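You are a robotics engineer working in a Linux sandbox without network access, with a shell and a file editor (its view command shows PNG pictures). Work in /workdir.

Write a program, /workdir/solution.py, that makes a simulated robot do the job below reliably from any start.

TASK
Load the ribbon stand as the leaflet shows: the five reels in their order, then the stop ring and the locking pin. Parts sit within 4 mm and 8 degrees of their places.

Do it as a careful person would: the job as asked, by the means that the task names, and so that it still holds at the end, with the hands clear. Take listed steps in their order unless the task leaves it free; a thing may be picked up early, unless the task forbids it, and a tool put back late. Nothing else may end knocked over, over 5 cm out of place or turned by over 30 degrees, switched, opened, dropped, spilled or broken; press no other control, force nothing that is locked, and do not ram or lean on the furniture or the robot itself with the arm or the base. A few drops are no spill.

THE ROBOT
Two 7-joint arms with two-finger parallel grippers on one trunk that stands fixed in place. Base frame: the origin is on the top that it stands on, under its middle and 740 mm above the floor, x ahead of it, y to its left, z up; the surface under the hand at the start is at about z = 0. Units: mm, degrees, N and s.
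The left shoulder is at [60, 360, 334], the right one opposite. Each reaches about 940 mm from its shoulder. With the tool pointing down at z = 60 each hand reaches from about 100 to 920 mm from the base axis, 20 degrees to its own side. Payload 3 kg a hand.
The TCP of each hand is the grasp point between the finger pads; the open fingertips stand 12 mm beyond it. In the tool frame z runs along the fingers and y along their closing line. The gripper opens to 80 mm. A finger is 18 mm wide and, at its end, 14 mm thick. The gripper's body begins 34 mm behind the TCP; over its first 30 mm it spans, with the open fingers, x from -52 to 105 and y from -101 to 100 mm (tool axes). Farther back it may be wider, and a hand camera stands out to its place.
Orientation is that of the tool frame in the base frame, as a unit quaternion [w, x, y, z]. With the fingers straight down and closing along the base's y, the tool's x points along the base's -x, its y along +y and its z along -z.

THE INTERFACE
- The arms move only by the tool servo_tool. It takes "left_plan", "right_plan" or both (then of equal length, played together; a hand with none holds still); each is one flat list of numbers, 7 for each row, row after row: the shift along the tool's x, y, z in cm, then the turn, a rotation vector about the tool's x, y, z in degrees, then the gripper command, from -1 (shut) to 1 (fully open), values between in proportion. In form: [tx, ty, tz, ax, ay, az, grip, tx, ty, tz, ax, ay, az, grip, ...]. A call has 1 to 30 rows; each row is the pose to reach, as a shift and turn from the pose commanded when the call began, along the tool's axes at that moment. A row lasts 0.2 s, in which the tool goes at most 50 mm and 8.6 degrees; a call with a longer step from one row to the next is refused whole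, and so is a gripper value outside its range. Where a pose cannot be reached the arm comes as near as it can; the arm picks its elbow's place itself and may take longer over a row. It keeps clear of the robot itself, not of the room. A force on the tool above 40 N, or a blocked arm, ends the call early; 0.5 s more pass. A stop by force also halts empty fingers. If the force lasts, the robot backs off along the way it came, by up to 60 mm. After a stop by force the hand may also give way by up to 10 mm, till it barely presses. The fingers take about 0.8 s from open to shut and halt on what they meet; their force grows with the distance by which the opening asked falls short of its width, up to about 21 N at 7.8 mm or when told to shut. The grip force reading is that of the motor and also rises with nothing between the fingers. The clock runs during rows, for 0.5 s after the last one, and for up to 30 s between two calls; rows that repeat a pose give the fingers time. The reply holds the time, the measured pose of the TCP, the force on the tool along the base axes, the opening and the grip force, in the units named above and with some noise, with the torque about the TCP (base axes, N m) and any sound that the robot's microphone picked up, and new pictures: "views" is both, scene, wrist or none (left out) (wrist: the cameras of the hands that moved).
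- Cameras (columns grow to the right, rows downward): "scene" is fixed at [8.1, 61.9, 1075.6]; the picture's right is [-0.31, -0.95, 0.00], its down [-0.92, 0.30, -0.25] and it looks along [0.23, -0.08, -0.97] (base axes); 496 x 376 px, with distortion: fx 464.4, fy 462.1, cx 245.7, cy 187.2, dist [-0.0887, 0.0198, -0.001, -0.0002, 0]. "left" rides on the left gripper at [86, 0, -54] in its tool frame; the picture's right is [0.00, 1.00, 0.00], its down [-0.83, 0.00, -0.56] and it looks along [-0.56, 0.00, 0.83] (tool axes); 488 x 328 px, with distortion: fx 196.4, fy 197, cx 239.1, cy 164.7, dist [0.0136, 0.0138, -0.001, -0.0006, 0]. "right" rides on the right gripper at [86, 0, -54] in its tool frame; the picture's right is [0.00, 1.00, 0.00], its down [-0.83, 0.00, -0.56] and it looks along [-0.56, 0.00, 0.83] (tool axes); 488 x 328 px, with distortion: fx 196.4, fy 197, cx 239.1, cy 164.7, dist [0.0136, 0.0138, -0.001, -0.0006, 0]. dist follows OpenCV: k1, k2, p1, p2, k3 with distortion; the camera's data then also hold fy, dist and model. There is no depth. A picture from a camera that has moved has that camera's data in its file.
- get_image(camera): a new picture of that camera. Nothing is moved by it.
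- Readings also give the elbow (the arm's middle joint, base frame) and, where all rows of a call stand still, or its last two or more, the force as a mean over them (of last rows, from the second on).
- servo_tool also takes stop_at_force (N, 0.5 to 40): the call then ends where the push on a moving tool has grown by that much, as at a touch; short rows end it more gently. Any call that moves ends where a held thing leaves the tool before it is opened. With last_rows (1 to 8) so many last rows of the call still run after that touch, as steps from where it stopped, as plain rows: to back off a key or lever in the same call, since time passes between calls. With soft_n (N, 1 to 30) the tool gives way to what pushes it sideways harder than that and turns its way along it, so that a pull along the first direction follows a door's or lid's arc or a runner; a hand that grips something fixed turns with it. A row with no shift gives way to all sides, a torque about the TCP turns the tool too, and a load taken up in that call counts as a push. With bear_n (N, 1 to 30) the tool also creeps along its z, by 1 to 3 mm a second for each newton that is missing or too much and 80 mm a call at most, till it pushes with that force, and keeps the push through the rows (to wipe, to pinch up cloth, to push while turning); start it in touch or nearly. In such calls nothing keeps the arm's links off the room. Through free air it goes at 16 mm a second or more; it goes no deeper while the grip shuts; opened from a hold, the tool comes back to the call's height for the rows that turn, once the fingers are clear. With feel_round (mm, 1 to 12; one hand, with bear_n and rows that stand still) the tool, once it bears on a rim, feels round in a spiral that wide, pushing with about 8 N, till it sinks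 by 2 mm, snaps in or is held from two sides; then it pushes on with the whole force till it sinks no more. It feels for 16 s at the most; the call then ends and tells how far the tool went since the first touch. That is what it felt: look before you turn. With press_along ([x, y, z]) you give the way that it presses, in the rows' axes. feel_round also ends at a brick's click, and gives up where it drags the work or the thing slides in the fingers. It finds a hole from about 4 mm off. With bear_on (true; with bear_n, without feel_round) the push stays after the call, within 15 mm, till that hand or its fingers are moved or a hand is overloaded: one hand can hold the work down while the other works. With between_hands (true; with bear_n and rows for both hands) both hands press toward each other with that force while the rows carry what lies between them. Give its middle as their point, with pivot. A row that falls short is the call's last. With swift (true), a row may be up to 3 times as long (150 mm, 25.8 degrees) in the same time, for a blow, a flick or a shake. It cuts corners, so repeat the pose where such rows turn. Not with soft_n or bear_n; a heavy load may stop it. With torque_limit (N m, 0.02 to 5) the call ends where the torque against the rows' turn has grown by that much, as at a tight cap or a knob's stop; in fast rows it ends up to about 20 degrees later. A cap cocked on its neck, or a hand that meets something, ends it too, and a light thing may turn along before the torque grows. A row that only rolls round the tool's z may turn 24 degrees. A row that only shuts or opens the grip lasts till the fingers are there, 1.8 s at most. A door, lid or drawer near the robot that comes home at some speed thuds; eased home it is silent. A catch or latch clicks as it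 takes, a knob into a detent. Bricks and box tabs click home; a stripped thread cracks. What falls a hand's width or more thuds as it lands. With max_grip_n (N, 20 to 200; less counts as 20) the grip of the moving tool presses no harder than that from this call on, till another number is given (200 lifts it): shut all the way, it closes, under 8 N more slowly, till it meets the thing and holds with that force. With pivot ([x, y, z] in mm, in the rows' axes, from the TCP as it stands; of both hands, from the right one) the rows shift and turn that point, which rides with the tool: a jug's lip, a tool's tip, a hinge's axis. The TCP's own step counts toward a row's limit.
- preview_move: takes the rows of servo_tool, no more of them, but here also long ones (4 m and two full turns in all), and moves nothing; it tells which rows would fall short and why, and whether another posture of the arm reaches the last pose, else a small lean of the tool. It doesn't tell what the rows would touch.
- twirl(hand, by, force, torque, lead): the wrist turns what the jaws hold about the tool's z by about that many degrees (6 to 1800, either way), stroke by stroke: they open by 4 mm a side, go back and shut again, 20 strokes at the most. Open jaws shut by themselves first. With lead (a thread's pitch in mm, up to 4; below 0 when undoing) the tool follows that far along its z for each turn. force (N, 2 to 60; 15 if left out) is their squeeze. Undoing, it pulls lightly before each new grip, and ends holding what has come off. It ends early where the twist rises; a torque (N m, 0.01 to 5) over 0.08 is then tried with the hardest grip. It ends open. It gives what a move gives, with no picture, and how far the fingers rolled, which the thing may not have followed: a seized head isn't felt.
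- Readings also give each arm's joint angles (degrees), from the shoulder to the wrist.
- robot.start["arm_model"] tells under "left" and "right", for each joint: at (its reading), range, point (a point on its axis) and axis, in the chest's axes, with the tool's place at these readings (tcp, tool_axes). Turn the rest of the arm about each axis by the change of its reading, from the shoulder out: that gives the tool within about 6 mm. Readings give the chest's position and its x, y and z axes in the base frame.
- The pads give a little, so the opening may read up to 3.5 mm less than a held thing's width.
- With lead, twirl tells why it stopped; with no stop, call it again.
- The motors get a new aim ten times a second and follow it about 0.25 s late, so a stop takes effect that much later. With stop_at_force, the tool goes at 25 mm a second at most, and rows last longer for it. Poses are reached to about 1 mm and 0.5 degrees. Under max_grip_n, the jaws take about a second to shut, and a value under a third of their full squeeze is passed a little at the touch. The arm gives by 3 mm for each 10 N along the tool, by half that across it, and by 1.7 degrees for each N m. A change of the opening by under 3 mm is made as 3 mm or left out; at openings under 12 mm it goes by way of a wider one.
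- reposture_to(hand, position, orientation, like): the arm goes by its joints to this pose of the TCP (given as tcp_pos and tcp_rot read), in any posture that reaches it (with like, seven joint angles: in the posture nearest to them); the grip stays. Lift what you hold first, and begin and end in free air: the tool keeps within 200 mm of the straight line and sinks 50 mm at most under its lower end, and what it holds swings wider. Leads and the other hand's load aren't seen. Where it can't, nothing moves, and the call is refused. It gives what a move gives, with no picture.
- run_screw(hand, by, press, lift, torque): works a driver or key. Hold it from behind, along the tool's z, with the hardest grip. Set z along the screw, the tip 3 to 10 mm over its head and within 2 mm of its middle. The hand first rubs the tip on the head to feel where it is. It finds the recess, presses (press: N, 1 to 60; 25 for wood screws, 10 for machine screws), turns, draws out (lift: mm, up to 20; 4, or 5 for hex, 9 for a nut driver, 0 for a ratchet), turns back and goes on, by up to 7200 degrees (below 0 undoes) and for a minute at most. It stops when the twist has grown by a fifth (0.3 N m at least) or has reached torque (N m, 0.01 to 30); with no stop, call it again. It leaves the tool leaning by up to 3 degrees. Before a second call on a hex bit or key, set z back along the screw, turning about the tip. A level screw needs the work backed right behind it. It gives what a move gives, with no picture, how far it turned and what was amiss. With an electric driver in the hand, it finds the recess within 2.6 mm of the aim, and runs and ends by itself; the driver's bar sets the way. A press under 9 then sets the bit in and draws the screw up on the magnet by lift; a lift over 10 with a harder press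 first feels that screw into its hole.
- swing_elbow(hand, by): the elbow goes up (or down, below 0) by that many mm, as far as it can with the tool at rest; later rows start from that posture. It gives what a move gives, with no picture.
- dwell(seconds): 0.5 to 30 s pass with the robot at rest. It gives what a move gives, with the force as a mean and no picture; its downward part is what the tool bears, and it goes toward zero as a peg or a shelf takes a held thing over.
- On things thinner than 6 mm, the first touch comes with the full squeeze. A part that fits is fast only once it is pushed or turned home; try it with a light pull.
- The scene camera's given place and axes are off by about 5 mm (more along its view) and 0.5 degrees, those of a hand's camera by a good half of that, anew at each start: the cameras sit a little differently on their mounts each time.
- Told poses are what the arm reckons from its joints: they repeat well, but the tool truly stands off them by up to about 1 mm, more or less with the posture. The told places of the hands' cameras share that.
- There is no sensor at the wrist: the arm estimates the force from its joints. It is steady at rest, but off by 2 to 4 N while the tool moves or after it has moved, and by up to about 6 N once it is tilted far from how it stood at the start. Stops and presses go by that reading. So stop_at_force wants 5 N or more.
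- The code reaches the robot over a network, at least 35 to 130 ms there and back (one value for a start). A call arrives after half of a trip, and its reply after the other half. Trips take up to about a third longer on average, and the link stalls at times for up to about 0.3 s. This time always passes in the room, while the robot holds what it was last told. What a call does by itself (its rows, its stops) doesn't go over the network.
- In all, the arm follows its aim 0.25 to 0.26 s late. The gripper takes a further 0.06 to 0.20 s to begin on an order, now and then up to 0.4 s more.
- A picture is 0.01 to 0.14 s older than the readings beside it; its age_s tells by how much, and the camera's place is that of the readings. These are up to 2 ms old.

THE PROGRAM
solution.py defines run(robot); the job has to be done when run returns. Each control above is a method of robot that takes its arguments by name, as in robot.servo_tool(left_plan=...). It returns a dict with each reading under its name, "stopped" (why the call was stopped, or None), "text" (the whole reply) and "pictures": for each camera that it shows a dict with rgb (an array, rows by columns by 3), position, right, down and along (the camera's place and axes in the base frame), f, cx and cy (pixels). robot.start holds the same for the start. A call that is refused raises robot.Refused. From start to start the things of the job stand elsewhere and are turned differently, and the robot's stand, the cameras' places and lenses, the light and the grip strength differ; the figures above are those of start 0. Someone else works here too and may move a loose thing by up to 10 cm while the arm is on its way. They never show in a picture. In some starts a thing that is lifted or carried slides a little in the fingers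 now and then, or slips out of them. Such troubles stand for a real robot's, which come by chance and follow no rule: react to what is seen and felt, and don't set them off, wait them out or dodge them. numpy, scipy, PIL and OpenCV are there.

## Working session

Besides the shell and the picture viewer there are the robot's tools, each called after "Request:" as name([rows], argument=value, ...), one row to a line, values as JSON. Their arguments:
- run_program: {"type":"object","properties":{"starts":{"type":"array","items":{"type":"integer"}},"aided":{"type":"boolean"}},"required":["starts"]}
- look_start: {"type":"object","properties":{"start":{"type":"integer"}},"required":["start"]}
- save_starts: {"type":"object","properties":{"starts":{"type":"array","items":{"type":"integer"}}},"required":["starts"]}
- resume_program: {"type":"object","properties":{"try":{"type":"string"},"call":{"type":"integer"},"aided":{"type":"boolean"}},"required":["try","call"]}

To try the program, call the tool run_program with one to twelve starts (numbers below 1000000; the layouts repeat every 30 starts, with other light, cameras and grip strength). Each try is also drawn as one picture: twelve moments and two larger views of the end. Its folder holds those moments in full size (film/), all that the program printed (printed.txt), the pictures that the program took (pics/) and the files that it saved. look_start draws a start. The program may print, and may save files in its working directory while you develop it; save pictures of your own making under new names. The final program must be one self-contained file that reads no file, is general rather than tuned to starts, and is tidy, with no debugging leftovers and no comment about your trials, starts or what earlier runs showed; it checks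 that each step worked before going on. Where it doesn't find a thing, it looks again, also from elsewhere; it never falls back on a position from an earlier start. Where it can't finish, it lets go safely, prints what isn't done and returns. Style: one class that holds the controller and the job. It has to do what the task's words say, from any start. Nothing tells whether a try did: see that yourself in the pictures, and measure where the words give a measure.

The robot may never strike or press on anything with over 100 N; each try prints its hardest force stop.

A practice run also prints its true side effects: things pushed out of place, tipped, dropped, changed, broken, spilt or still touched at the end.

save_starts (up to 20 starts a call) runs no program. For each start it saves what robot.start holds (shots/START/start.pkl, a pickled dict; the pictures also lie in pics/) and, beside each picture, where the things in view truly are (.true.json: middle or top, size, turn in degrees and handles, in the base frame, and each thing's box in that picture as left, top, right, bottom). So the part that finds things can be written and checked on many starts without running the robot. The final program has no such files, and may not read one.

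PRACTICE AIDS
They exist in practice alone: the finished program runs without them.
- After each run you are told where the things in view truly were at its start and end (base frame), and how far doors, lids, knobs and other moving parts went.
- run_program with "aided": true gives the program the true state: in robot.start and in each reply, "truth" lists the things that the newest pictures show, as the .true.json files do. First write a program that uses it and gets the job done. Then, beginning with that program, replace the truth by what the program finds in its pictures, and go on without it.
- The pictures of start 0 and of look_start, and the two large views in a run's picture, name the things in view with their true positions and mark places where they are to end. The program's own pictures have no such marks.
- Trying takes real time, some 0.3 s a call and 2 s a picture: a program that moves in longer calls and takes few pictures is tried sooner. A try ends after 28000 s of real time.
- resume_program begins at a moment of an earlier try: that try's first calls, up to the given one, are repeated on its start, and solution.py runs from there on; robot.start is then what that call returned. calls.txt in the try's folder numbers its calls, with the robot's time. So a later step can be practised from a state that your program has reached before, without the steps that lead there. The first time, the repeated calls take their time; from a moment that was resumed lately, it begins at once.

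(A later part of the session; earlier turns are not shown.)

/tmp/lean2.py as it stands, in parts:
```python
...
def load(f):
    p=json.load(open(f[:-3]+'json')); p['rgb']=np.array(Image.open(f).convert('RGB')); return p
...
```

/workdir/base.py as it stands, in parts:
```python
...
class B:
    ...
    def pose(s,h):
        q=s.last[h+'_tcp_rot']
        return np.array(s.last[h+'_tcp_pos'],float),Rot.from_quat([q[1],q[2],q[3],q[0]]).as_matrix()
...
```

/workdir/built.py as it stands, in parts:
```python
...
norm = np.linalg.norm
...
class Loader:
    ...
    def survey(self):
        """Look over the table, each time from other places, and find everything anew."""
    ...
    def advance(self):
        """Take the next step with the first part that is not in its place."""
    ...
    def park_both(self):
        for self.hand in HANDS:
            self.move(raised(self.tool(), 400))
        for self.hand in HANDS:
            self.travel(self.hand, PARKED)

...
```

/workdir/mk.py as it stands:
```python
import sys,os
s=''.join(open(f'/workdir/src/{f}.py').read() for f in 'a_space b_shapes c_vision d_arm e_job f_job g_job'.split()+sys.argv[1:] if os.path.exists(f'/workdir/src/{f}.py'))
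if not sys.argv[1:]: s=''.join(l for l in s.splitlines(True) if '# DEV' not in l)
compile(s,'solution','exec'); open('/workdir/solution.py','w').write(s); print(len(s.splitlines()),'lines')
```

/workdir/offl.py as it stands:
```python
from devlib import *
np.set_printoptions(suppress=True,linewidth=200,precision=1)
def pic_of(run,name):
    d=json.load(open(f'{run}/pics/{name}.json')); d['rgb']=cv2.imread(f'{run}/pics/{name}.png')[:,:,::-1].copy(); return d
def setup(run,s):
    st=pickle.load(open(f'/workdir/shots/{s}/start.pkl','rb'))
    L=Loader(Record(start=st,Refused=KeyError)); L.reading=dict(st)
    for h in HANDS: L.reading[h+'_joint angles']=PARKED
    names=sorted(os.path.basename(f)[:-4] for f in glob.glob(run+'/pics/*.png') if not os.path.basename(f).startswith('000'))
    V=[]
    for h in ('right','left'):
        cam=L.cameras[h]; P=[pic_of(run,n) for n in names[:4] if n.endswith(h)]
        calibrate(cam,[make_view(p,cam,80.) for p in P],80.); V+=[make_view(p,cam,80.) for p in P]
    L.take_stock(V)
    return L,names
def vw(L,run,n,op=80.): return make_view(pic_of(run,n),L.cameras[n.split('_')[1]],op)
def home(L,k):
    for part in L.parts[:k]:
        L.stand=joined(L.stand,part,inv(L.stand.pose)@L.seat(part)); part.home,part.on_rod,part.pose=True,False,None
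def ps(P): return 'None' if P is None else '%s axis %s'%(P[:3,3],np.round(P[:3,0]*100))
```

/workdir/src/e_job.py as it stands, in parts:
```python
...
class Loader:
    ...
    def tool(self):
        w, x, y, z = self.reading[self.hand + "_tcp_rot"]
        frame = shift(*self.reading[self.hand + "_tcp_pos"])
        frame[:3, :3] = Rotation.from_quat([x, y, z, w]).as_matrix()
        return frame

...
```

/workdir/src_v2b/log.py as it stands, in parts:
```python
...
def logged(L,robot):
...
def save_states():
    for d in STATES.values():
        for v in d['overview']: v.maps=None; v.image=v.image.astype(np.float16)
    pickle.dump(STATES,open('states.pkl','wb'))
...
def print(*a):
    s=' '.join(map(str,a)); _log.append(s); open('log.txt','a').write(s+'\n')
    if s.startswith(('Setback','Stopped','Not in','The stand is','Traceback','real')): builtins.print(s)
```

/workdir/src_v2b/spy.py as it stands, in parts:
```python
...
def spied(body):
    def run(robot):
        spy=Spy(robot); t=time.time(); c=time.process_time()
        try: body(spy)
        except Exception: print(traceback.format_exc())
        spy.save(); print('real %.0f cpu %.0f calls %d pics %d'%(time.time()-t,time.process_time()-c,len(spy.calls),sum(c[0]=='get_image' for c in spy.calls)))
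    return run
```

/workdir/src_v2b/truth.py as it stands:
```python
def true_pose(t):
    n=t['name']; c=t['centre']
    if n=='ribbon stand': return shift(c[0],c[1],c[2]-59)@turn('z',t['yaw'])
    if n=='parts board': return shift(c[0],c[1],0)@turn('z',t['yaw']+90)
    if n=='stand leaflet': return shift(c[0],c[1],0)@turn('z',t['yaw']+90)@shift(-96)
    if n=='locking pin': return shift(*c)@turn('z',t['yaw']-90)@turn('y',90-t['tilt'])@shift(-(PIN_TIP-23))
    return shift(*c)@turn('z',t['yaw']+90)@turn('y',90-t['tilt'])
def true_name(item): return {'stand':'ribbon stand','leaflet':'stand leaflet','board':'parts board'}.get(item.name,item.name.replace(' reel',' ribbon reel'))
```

```bash
cd /workdir; cut -c1-190 runs/066_start43/log.txt | grep -v 'furn' | tail -52; ls runs/066_start43/pics | grep png | tr '\n' ' '; grep -h "set_down" -A6 runs/066_start{30,34,38,49,59}/log.txt | cut -c1-200 | grep -v furn
```

```text
   [14] loose* gold reel n4 share 0.59 ratio 0.55 area 838 [0.59, 0.6, 0.63, 0.26, 0.59, 0.59, 0.5, 0.32, 460.0, 453.0, 442.0, 22.0, 483.0, 495.0, 494.0, 50.0] ERR[-0.4 -0.6 -5.6] tilt 90.4/
   [14] loose* green reel n4 share 0.74 ratio 0.42 area 1825 [0.74, 0.74, 0.73, 0.74, 0.73, 0.74, 0.73, 0.73, 769.0, 810.0, 791.0, 774.0, 746.0, 782.0, 827.0, 771.0] ERR[-2.1  0.1  2.3] tilt
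   [14] loose* pink reel n4 share 0.80 ratio 0.54 area 958 [0.58, 0.59, 0.57, 0.58, 0.8, 0.77, 0.81, 0.8, 456.0, 459.0, 457.0, 460.0, 517.0, 530.0, 518.0, 565.0] ERR[-3.8 -0.9 -0.2] tilt 97.
   [14] loose* blue reel n4 share 0.63 ratio 0.54 area 1199 [0.63, 0.64, 0.32, 0.32, 0.63, 0.65, 0.36, 0.38, 643.0, 643.0, 219.0, 191.0, 638.0, 660.0, 316.0, 343.0] ERR[-0.6  0.9  1. ] tilt 
   [14] loose* stop ring n4 share 0.91 ratio 0.74 area 472 [0.91, 0.91, 0.88, 0.89, 0.96, 0.96, 0.92, 0.91, 350.0, 351.0, 342.0, 350.0, 360.0, 360.0, 294.0, 341.0] ERR[-2.  -0.6  1.6] tilt 9
   [14] loose* locking pin n4 share 0.81 ratio 0.69 area 318 [0.81, 0.8, 0.79, 0.79, 0.8, 0.79, 0.67, 0.64, 221.0, 220.0, 221.0, 222.0, 221.0, 217.0, 211.0, 186.0] ERR[-2.7 -0.9  2.5] tilt 9
[14] t20 pick stop ring right cost 1.2 key [0 0] open 52 tool z [ -0.  -0. -10.]
   [19] loose stop ring n1 share 0.96 ratio 0.98 area 648 [0.96, 0.94, 0.98, 0.91, 638.0, 645.0, 643.0, 646.0] d[-1.1 -0.1 -0.5 -0.   0.1 -1.4] ERR[-0.9 -0.5  1.1] tilt 90.0/90
   [19] loose* stop ring n1 share 0.94 ratio 0.98 area 652 [0.94, 0.94, 0.94, 0.31, 0.96, 0.94, 0.98, 0.49, 642.0, 644.0, 623.0, 434.0, 642.0, 649.0, 630.0, 613.0] ERR[-1.1 -0.5  1.7] tilt 9
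   [21] loose stop ring n2 share 0.95 ratio 0.99 area 2417 [0.95, 0.94, 0.95, 0.95, 2394.0, 2397.0, 2402.0, 2405.0] d[-0.2 -0.  -0.2  0.  -0.   0.1] ERR[-0.6 -0.4  0.9] tilt 90.0/90
   [22] glide STOP left [-0.6 -0.7 -1.5] force [-0.4 -0.6  0.3]
Setback (before) the hand met something on its way
[24] t65 pick stop ring right cost 0.2 key [0 0] open 52 tool z [ -0.  -0. -10.]
   [27] loose stop ring n1 share 0.91 ratio 0.99 area 652 [0.91, 0.91, 0.92, 0.91, 643.0, 651.0, 645.0, 653.0] d[-0.  -0.1 -0.2  0.   0.   0.1] ERR[-0.6 -0.3  0.7] tilt 90.0/90
   [27] loose* stop ring n1 share 0.91 ratio 0.98 area 665 [0.91, 0.9, 0.33, 0.34, 0.88, 0.94, 0.47, 0.45, 651.0, 647.0, 471.0, 460.0, 654.0, 658.0, 627.0, 640.0] ERR[-1.5 -0.2  2.6] tilt 90
   [29] loose stop ring n2 share 0.94 ratio 0.99 area 2421 [0.94, 0.94, 0.94, 0.93, 2391.0, 2394.0, 2411.0, 2414.0] d[-0.   0.1  0.2  0.  -0.   0.1] ERR[-0.6 -0.4  0.8] tilt 90.1/90
   [31] loose stop ring n3 share 0.97 ratio 0.97 area 7193 [0.97, 0.97, 0.97, 0.96, 7002.0, 7001.0, 7024.0, 7024.0] d[-0.5  0.2 -0.7 -0.  -0.  -0.4] ERR[-0.1 -0.6  0.2] tilt 90.1/90
[40] t97 release
Setback FAKE: ring laid flat at [439.8 399.8] t 101.6
[44] t102 survey
   [56] loose* stop ring n4 share 0.82 ratio 0.61 area 439 [0.34, 0.32, 0.82, 0.84, 208.0, 239.0, 268.0, 263.0] ERR[-1.8  0.8  2.3] tilt 0.0/180
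   [56] loose* red reel n4 share 0.56 ratio 0.46 area 2002 [0.56, 0.56, 0.56, 0.37, 0.56, 0.56, 0.56, 0.37, 919.0, 919.0, 839.0, 379.0, 907.0, 914.0, 894.0, 485.0] ERR[-2.  -1.2  0.8] tilt 9
   [56] loose* gold reel n4 share 0.66 ratio 0.52 area 940 [0.65, 0.66, 0.68, 0.66, 0.64, 0.69, 0.69, 0.7, 501.0, 491.0, 486.0, 492.0, 519.0, 527.0, 492.0, 507.0] ERR[-2.9  0.1 -2.7] tilt 90
   [56] loose* green reel n4 share 0.66 ratio 0.44 area 1928 [0.66, 0.66, 0.69, 0.66, 0.66, 0.66, 0.69, 0.66, 842.0, 843.0, 808.0, 842.0, 833.0, 854.0, 817.0, 918.0] ERR[-1.8 -0.3 -0.6] tilt
   [56] loose* pink reel n4 share 0.57 ratio 0.50 area 1071 [0.49, 0.49, 0.38, 0.46, 0.57, 0.55, 0.36, 0.54, 372.0, 417.0, -139.0, 363.0, 540.0, 567.0, -36.0, 474.0] ERR[-6.4  0.8  4.2] tilt
   [56] loose* blue reel n4 share 0.79 ratio 0.52 area 1388 [0.79, 0.79, 0.44, 0.36, 0.78, 0.77, 0.39, 0.47, 720.0, 720.0, 246.0, 149.0, 716.0, 699.0, 360.0, 392.0] ERR[-1.  -0.3 -2.3] tilt 
   [56] loose* locking pin n4 share 0.80 ratio 0.67 area 318 [0.8, 0.79, 0.67, 0.41, 0.76, 0.74, 0.54, 0.53, 213.0, 211.0, 193.0, 52.0, 218.0, 215.0, 149.0, 152.0] ERR[-2.2 -0.8  1.6] tilt 9
[56] t121 pick stop ring left cost 9.2 key [-5. -0.  4.] open 52 tool z [-1.9  7.4 -6.4]
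   [59] loose stop ring n1 share 1.00 ratio 0.91 area 512 [1.0, 1.0, 465.0, 452.0] d[ 2.3  1.3 -0.1 -0.   0.  -0. ] ERR[-0.5  0.9  0. ] tilt 0.0/180
   [59] loose* stop ring n1 share 1.00 ratio 0.87 area 513 [1.0, 0.52, 1.0, 1.0, 448.0, 216.0, 461.0, 454.0] ERR[-0.4  0.9  0. ] tilt 0.0/180
Setback: there is no room for the fingers round the stop ring
[59] t144 pick stop ring left cost 10.1 key [-5.  0.  4.] open 52 tool z [-4.4  6.3 -6.4]
   [62] loose stop ring n1 share 0.76 ratio 0.91 area 512 [0.76, 0.76, 466.0, 464.0] d[-0.   0.7  0.2 -0.   0.  -0. ] ERR[-1.2  0.9  0. ] tilt 0.0/180
   [62] loose* stop ring n1 share 0.78 ratio 0.92 area 517 [0.52, 0.78, 0.78, 0.79, 186.0, 477.0, 460.0, 454.0] ERR[-1.2  1.   0. ] tilt 180.0/180
   [64] loose stop ring n2 share 0.82 ratio 0.92 area 2278 [0.82, 0.81, 2103.0, 2136.0] d[-0.4 -0.2  1.2 -0.  -0.  -0. ] ERR[-0.   0.6  0.4] tilt 0.0/180
   [66] loose stop ring n3 share 0.80 ratio 0.95 area 6760 [0.8, 0.8, 6396.0, 6475.0] d[-1.7  0.   0.5  0.   0.1  0. ] ERR[0.3 0.3 2.1] tilt 0.1/180
[71] t171 set_down
   [75] glide STOP left [ -0.2   0.3 -11.5] force [-1.4 -0.8 -1.8]
[75] t186 release
[79] t191 pick stop ring right cost 1.6 key [0 0] open 52 tool z [ 0.   1.4 -9.9]
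   [86] loose stop ring n1 share 1.00 ratio 0.78 area 673 [1.0, 1.0, 528.0, 530.0] d[ 0.7 -3.6 -2.4  0.  -8.2 -0.1] ERR[ 0.6 -0.6 -0.2] tilt 90.0/90
   [86] loose* stop ring n1 share 1.00 ratio 0.78 area 672 [1.0, 1.0, 0.34, 0.36, 527.0, 527.0, 396.0, 375.0] ERR[ 0.6 -0.5 -0.2] tilt 90.0/90
   [88] loose stop ring n2 share 0.94 ratio 0.83 area 2471 [0.94, 0.94, 2040.0, 2009.0] d[ 0.2 -0.1  0.1 -0.  -0.  -0.2] ERR[ 0.5 -0.8 -0.1] tilt 90.1/90
   [90] loose stop ring n3 share 0.89 ratio 0.84 area 7632 [0.89, 0.89, 6418.0, 6429.0] d[0.5 0.1 0.7 0.  0.1 0.1] ERR[ 0.6 -1.3  0.6] tilt 90.0/90
[95] t219 hang stop ring right cost 1.1
   [99] held stop ring n1 share 0.91 ratio 0.95 area 4968 [0.91, 0.89, 4724.0, 4720.0] d[-0.5  0.1 -0.1 -0.  -1.2  0.2] ERR[-0.9  0.  -0.1] tilt 91.4/90
   [101] held stop ring n1 share 0.85 ratio 0.94 area 4614 [0.85, 0.86, 4338.0, 4354.0] d[ 0.2  0.1  0.1 -0.  -0.3 -0.2] ERR[-1.  -0.3  0.5] tilt 90.2/91
   [103] glide ok left [-0.2 -0.1  0.5] force [ 0.1 -1.2 -0.5]
   [104] glide STOP left [-0.1  0.  -9. ] force [-0.2 -0.8 -0.3]
[104] t235 release
Setback END on rod: True t 238.8
real 355 cpu 66 calls 108 pics 22
000_left.png 000_right.png 000_scene.png 008_right.png 011_right.png 014_left.png 017_left.png 024_right.png 027_right.png 034_right.png 037_right.png 039_right.png 062_right.png 064_right.png 068_left.png 070_left.png 074_left.png 078_left.png 080_left.png 083_left.png 106_right.png 109_right.png 111_right.png 121_right.png 123_right.png [58] t144 set_down
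   [62] glide STOP left [-0.1 -0.7 -9.4] force [0.3 0.7 0.5]
[62] t160 release
[66] t164 pick stop ring left cost 1.0 key [0 0] open 52 tool z [ 1.   1.  -9.9]
   [69] loose stop ring n1 share 0.95 ratio 0.43 area 473 [0.95, 0.95, 206.0, 213.0] d[-1.2  0.2 -0.6 -0.  -7.9  0.1] ERR[ 0.1  0.4 -0.2] tilt 90.0/90
   [69] loose* stop ring n1 share 0.95 ratio 0.44 area 478 [0.95, 0.94, 0.42, 0.43, 210.0, 209.0, 177.0, 202.0] ERR[ 0.1  0.4 -0.2] tilt 90.0/90
   [71] loose stop ring n2 share 0.90 ratio 0.45 area 2147 [0.9, 0.91, 965.0, 966.0] d[-0.3  0.2  0.   0.   0.  -0.2] ERR[ 0.4  0.5 -0.1] tilt 90.0/90
--
[57] t143 set_down
   [61] glide STOP left [ -0.7  -0.2 -10.2] force [0.  0.2 0.7]
[61] t159 release
[65] t164 pick stop ring left cost 0.7 key [0 0] open 52 tool z [ 0.   1.5 -9.9]
   [68] loose stop ring n1 share 0.91 ratio 0.59 area 460 [0.91, 0.91, 271.0, 272.0] d[-2.8 -0.5 -0.7 -0.  -8.4  0.5] ERR[ 0.2 -1.  -0.2] tilt 90.0/90
   [68] loose* stop ring n1 share 0.91 ratio 0.58 area 461 [0.91, 0.91, 0.91, 0.91, 269.0, 282.0, 280.0, 279.0] ERR[ 0.2 -0.9 -0.2] tilt 90.0/90
   [70] loose stop ring n2 share 0.79 ratio 0.53 area 2105 [0.79, 0.79, 1122.0, 1122.0] d[-0.6  0.6  0.3  0.   0.   0.2] ERR[ 0.7 -0.4  0.2] tilt 90.0/90
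--
[58] t145 set_down
   [62] glide STOP left [ -0.3   0.  -10.3] force [-0.2 -1.9 -0.5]
[62] t162 release
[66] t168 pick stop ring left cost 0.7 key [0 0] open 52 tool z [ 1.   1.  -9.9]
   [69] loose stop ring n1 share 0.77 ratio 0.49 area 498 [0.77, 0.76, 246.0, 248.0] d[-1.7 -0.7 -0.8  0.1 -8.3 -1. ] ERR[-0.  -0.2 -0.2] tilt 90.0/90
   [69] loose* stop ring n1 share 0.77 ratio 0.50 area 499 [0.77, 0.76, 0.38, 0.76, 250.0, 247.0, 242.0, 247.0] ERR[ 0.  -0.2 -0.2] tilt 90.0/90
   [71] loose stop ring n2 share 0.77 ratio 0.43 area 2346 [0.77, 0.77, 999.0, 997.0] d[-0.   0.2  0.1  0.  -0.1  0.5] ERR[ 0.1 -0.4 -0.1] tilt 90.1/90
--
[56] t140 set_down
   [60] glide STOP left [ -0.6   0.1 -10.3] force [0.1 1.7 0.8]
[60] t156 release
[64] t161 pick stop ring left cost 1.0 key [0 0] open 52 tool z [ 1.   1.  -9.9]
   [67] loose stop ring n1 share 0.82 ratio 0.61 area 449 [0.82, 0.84, 274.0, 267.0] d[-1.8 -2.2 -1.4  0.  -8.  -0. ] ERR[-0.7  0.8 -0.2] tilt 90.0/90
   [67] loose* stop ring n1 share 0.83 ratio 0.62 area 455 [0.83, 0.85, 0.83, 0.33, 284.0, 286.0, 290.0, 209.0] ERR[-0.6  0.9 -0.2] tilt 90.0/90
   [69] loose stop ring n2 share 0.79 ratio 0.61 area 1964 [0.79, 0.78, 1189.0, 1199.0] d[-0.3  0.4  0.5 -0.  -0.  -0.1] ERR[-0.2  0.8  0.3] tilt 90.0/90
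--
[59] t147 set_down
  [62] stopped: stopped (left hand): the held thing left the tool; the commanded pose is now the measured one
Setback: the stop ring slipped out of the fingers
[63] t154 survey
--
[89] t227 set_down
   [93] glide STOP left [-0.1  0.2 -9.6] force [ 0.5 -1.6  1.2]
[93] t246 release
[97] t251 pick stop ring left cost 2.4 key [0 0] open 52 tool z [ 0.9  0.9 -9.9]
   [100] loose stop ring n1 share 0.86 ratio 0.61 area 479 [0.86, 0.86, 294.0, 294.0] d[-1.   1.1  0.3  0.1 -7.6 -1.2] ERR[-0.4  0.7 -0.2] tilt 90.0/90
   [100] loose* stop ring n1 share 0.86 ratio 0.63 area 484 [0.86, 0.86, 0.84, 0.86, 304.0, 303.0, 308.0, 305.0] ERR[-0.5  0.6 -0.2] tilt 90.0/90
   [102] loose stop ring n2 share 0.87 ratio 0.65 area 2232 [0.87, 0.88, 1458.0, 1462.0] d[-0.2 -0.1  1.1 -0.  -0.1  0.6] ERR[-0.3  0.9  1. ] tilt 90.0/90
```

Request:
save_starts(starts=[230,231,232,233,234,235,236,237,238,239,240,241,242,243,244,245,246,247,248,249])

```text
shots/230: start.pkl, pics/000_scene.true.json, pics/000_right.true.json, pics/000_left.true.json
shots/231: start.pkl, pics/000_scene.true.json, pics/000_right.true.json, pics/000_left.true.json
shots/232: start.pkl, pics/000_scene.true.json, pics/000_right.true.json, pics/000_left.true.json
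shots/233: start.pkl, pics/000_scene.true.json, pics/000_right.true.json, pics/000_left.true.json
shots/234: start.pkl, pics/000_scene.true.json, pics/000_right.true.json, pics/000_left.true.json
shots/235: start.pkl, pics/000_scene.true.json, pics/000_right.true.json, pics/000_left.true.json
shots/236: start.pkl, pics/000_scene.true.json, pics/000_right.true.json, pics/000_left.true.json
shots/237: start.pkl, pics/000_scene.true.json, pics/000_right.true.json, pics/000_left.true.json
shots/238: start.pkl, pics/000_scene.true.json, pics/000_right.true.json, pics/000_left.true.json
shots/239: start.pkl, pics/000_scene.true.json, pics/000_right.true.json, pics/000_left.true.json
shots/240: start.pkl, pics/000_scene.true.json, pics/000_right.true.json, pics/000_left.true.json
shots/241: start.pkl, pics/000_scene.true.json, pics/000_right.true.json, pics/000_left.true.json
shots/242: start.pkl, pics/000_scene.true.json, pics/000_right.true.json, pics/000_left.true.json
shots/243: start.pkl, pics/000_scene.true.json, pics/000_right.true.json, pics/000_left.true.json
shots/244: start.pkl, pics/000_scene.true.json, pics/000_right.true.json, pics/000_left.true.json
shots/245: start.pkl, pics/000_scene.true.json, pics/000_right.true.json, pics/000_left.true.json
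shots/246: start.pkl, pics/000_scene.true.json, pics/000_right.true.json, pics/000_left.true.json
shots/247: start.pkl, pics/000_scene.true.json, pics/000_right.true.json, pics/000_left.true.json
shots/248: start.pkl, pics/000_scene.true.json, pics/000_right.true.json, pics/000_left.true.json
shots/249: start.pkl, pics/000_scene.true.json, pics/000_right.true.json, pics/000_left.true.json
```

Request:
save_starts(starts=[250,251,252,253,254,255,256,258])

```text
shots/250: start.pkl, pics/000_scene.true.json, pics/000_right.true.json, pics/000_left.true.json
shots/251: start.pkl, pics/000_scene.true.json, pics/000_right.true.json, pics/000_left.true.json
shots/252: start.pkl, pics/000_scene.true.json, pics/000_right.true.json, pics/000_left.true.json
shots/253: start.pkl, pics/000_scene.true.json, pics/000_right.true.json, pics/000_left.true.json
shots/254: start.pkl, pics/000_scene.true.json, pics/000_right.true.json, pics/000_left.true.json
shots/255: start.pkl, pics/000_scene.true.json, pics/000_right.true.json, pics/000_left.true.json
shots/256: start.pkl, pics/000_scene.true.json, pics/000_right.true.json, pics/000_left.true.json
shots/258: start.pkl, pics/000_scene.true.json, pics/000_right.true.json, pics/000_left.true.json
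```

```bash
cd /workdir; cat shots/257/pics/000_scene.true.json | head -c 900; echo; cat > z7.py <<'EOF'
from offl import *
for s in eval(sys.argv[1]):
    run=glob.glob('runs/06[0-4]_start%d'%s)[0]; L,names=setup(run,s); T={}
    for f in glob.glob(f'shots/{s}/pics/*.true.json'):
        d=json.load(open(f)); d=d if isinstance(d,list) else d.get('things',d)
        for t in d: T[t['name']]=t
    out='%d'%s
    for p in L.parts:
        t=T.get(true_name(p))
        if p.pose is None: out+=' | %s NONE'%p.name; continue
        if not t: out+=' | ?'; continue
        Q=true_pose(t); e=norm((Q-p.pose)[:3,3]); a=np.degrees(np.arccos(np.clip((Q[:3,0]@p.pose[:3,0]) if p is L.pin else abs(Q[:3,0]@p.pose[:3,0]),-1,1)))
        out+=' | %s %.0f/%.0f%s'%(p.name[:4],e,a,'!!'*int(e>9 or a>13))
    print(out,flush=True)
EOF
cat > src/drops.py <<'EOF'


def drops(robot):
    L=logged(Loader(robot),robot); rng=np.random.default_rng(int(abs(robot.start['left_tcp_pos'][0]*10)+abs(robot.start['pictures']['left']['f']*100))+DROPSEED)
    try:
        L.park_both(); L.survey(); L.park_both=lambda: None
        k=rng.integers(5); keep=[L.parts[k],L.parts[5],L.pin]; rest=[p for p in L.parts if not any(p is q for q in keep)]
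        L.parts=keep+rest
        quota={keep[0].name:1,'stop ring':1,'locking pin':2}; S=Record(n=None); cmd=L.command
        def command(control,**kw):
            r=cmd(control,**kw)
            if not L.load: S.n=None
            elif quota[L.load.part.name]:
                if S.n is None: S.n=rng.integers(3,7)
                S.n-=1
                if S.n<=0:
                    quota[L.load.part.name]-=1; h=L.hand; g=(L.load.width+16)/40-1
                    print('Setback FORCED drop of',L.load.part.name,'at',L.tool()[:3,3],'t%.0f'%L.reading['time'])
                    robot.servo_tool(**{h+'_plan':[0,0,0,0,0,0,g]*2}); robot.servo_tool(**{h+'_plan':[0,0,0,0,0,0,-1]*2})
                    cmd(robot.dwell,seconds=0.5)
            return r
        L.command=command
        for _ in range(120):
            if all(p.home for p in keep): break
            try: L.advance()
            except L.troubles as e:
                L.setbacks+=1; print('Setback:',e,'t%.0f'%L.reading['time'])
                if L.setbacks>8: break
        print('Setback END',[p.home for p in keep],'t%.0f'%L.reading['time']); robot.get_image(camera='scene')
    finally: save_states()
DROPSEED=0
run=spied(drops)
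EOF
python3 mk.py truth spy log drops; (nohup python3 z7.py "range(230,245)" > /tmp/s1.txt 2>&1 &) ; (nohup python3 z7.py "range(245,260)" > /tmp/s2.txt 2>&1 &); sleep 25; cat /tmp/s1.txt /tmp/s2.txt
```

```text
{"time_s": 0.0, "things": [{"name": "ribbon stand", "centre": [351.0, 8.0, 59.0], "size": [196.0, 104.0, 118.0], "yaw": 25.0, "tilt": 0, "foot_top_z": [0.0, 118.0], "box": [215, 124, 289, 201]}, {"name": "red ribbon reel", "centre": [441.0, -260.0, 39.0], "size": [56.0, 56.0, 26.0], "yaw": -176.0, "tilt": 90, "foot_top_z": [11.0, 67.0], "box": [332, 97, 350, 119]}, {"name": "gold ribbon reel", "centre": [314.0, 205.0, 39.0], "size": [56.0, 56.0, 20.0], "yaw": 179.0, "tilt": 90, "foot_top_z": [11.0, 67.0], "box": [172, 174, 185, 197]}, {"name": "green ribbon reel", "centre": [351.0, -175.0, 39.0], "size": [56.0, 56.0, 26.0], "yaw": -176.0, "tilt": 90, "foot_top_z": [11.0, 67.0], "box": [311, 132, 328, 155]}, {"name": "pink ribbon reel", "centre": [405.0, 294.0, 39.0], "size": [56.0, 56.0, 20.0], "yaw": 179.0, "tilt": 90, "foot_top_z": [11.0, 67.0], "box": [133, 147, 146, 170]}, {"name": "
1697 lines
230 | red  5/3 | gold 3/2 | gree 3/1 | pink 1/2 | blue 1/1 | stop 5/0 | lock 1/3
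245 | red  5/0 | gold 3/1 | gree 4/0 | pink 3/1 | blue 4/1 | stop 3/2 | lock 26/178!!
```

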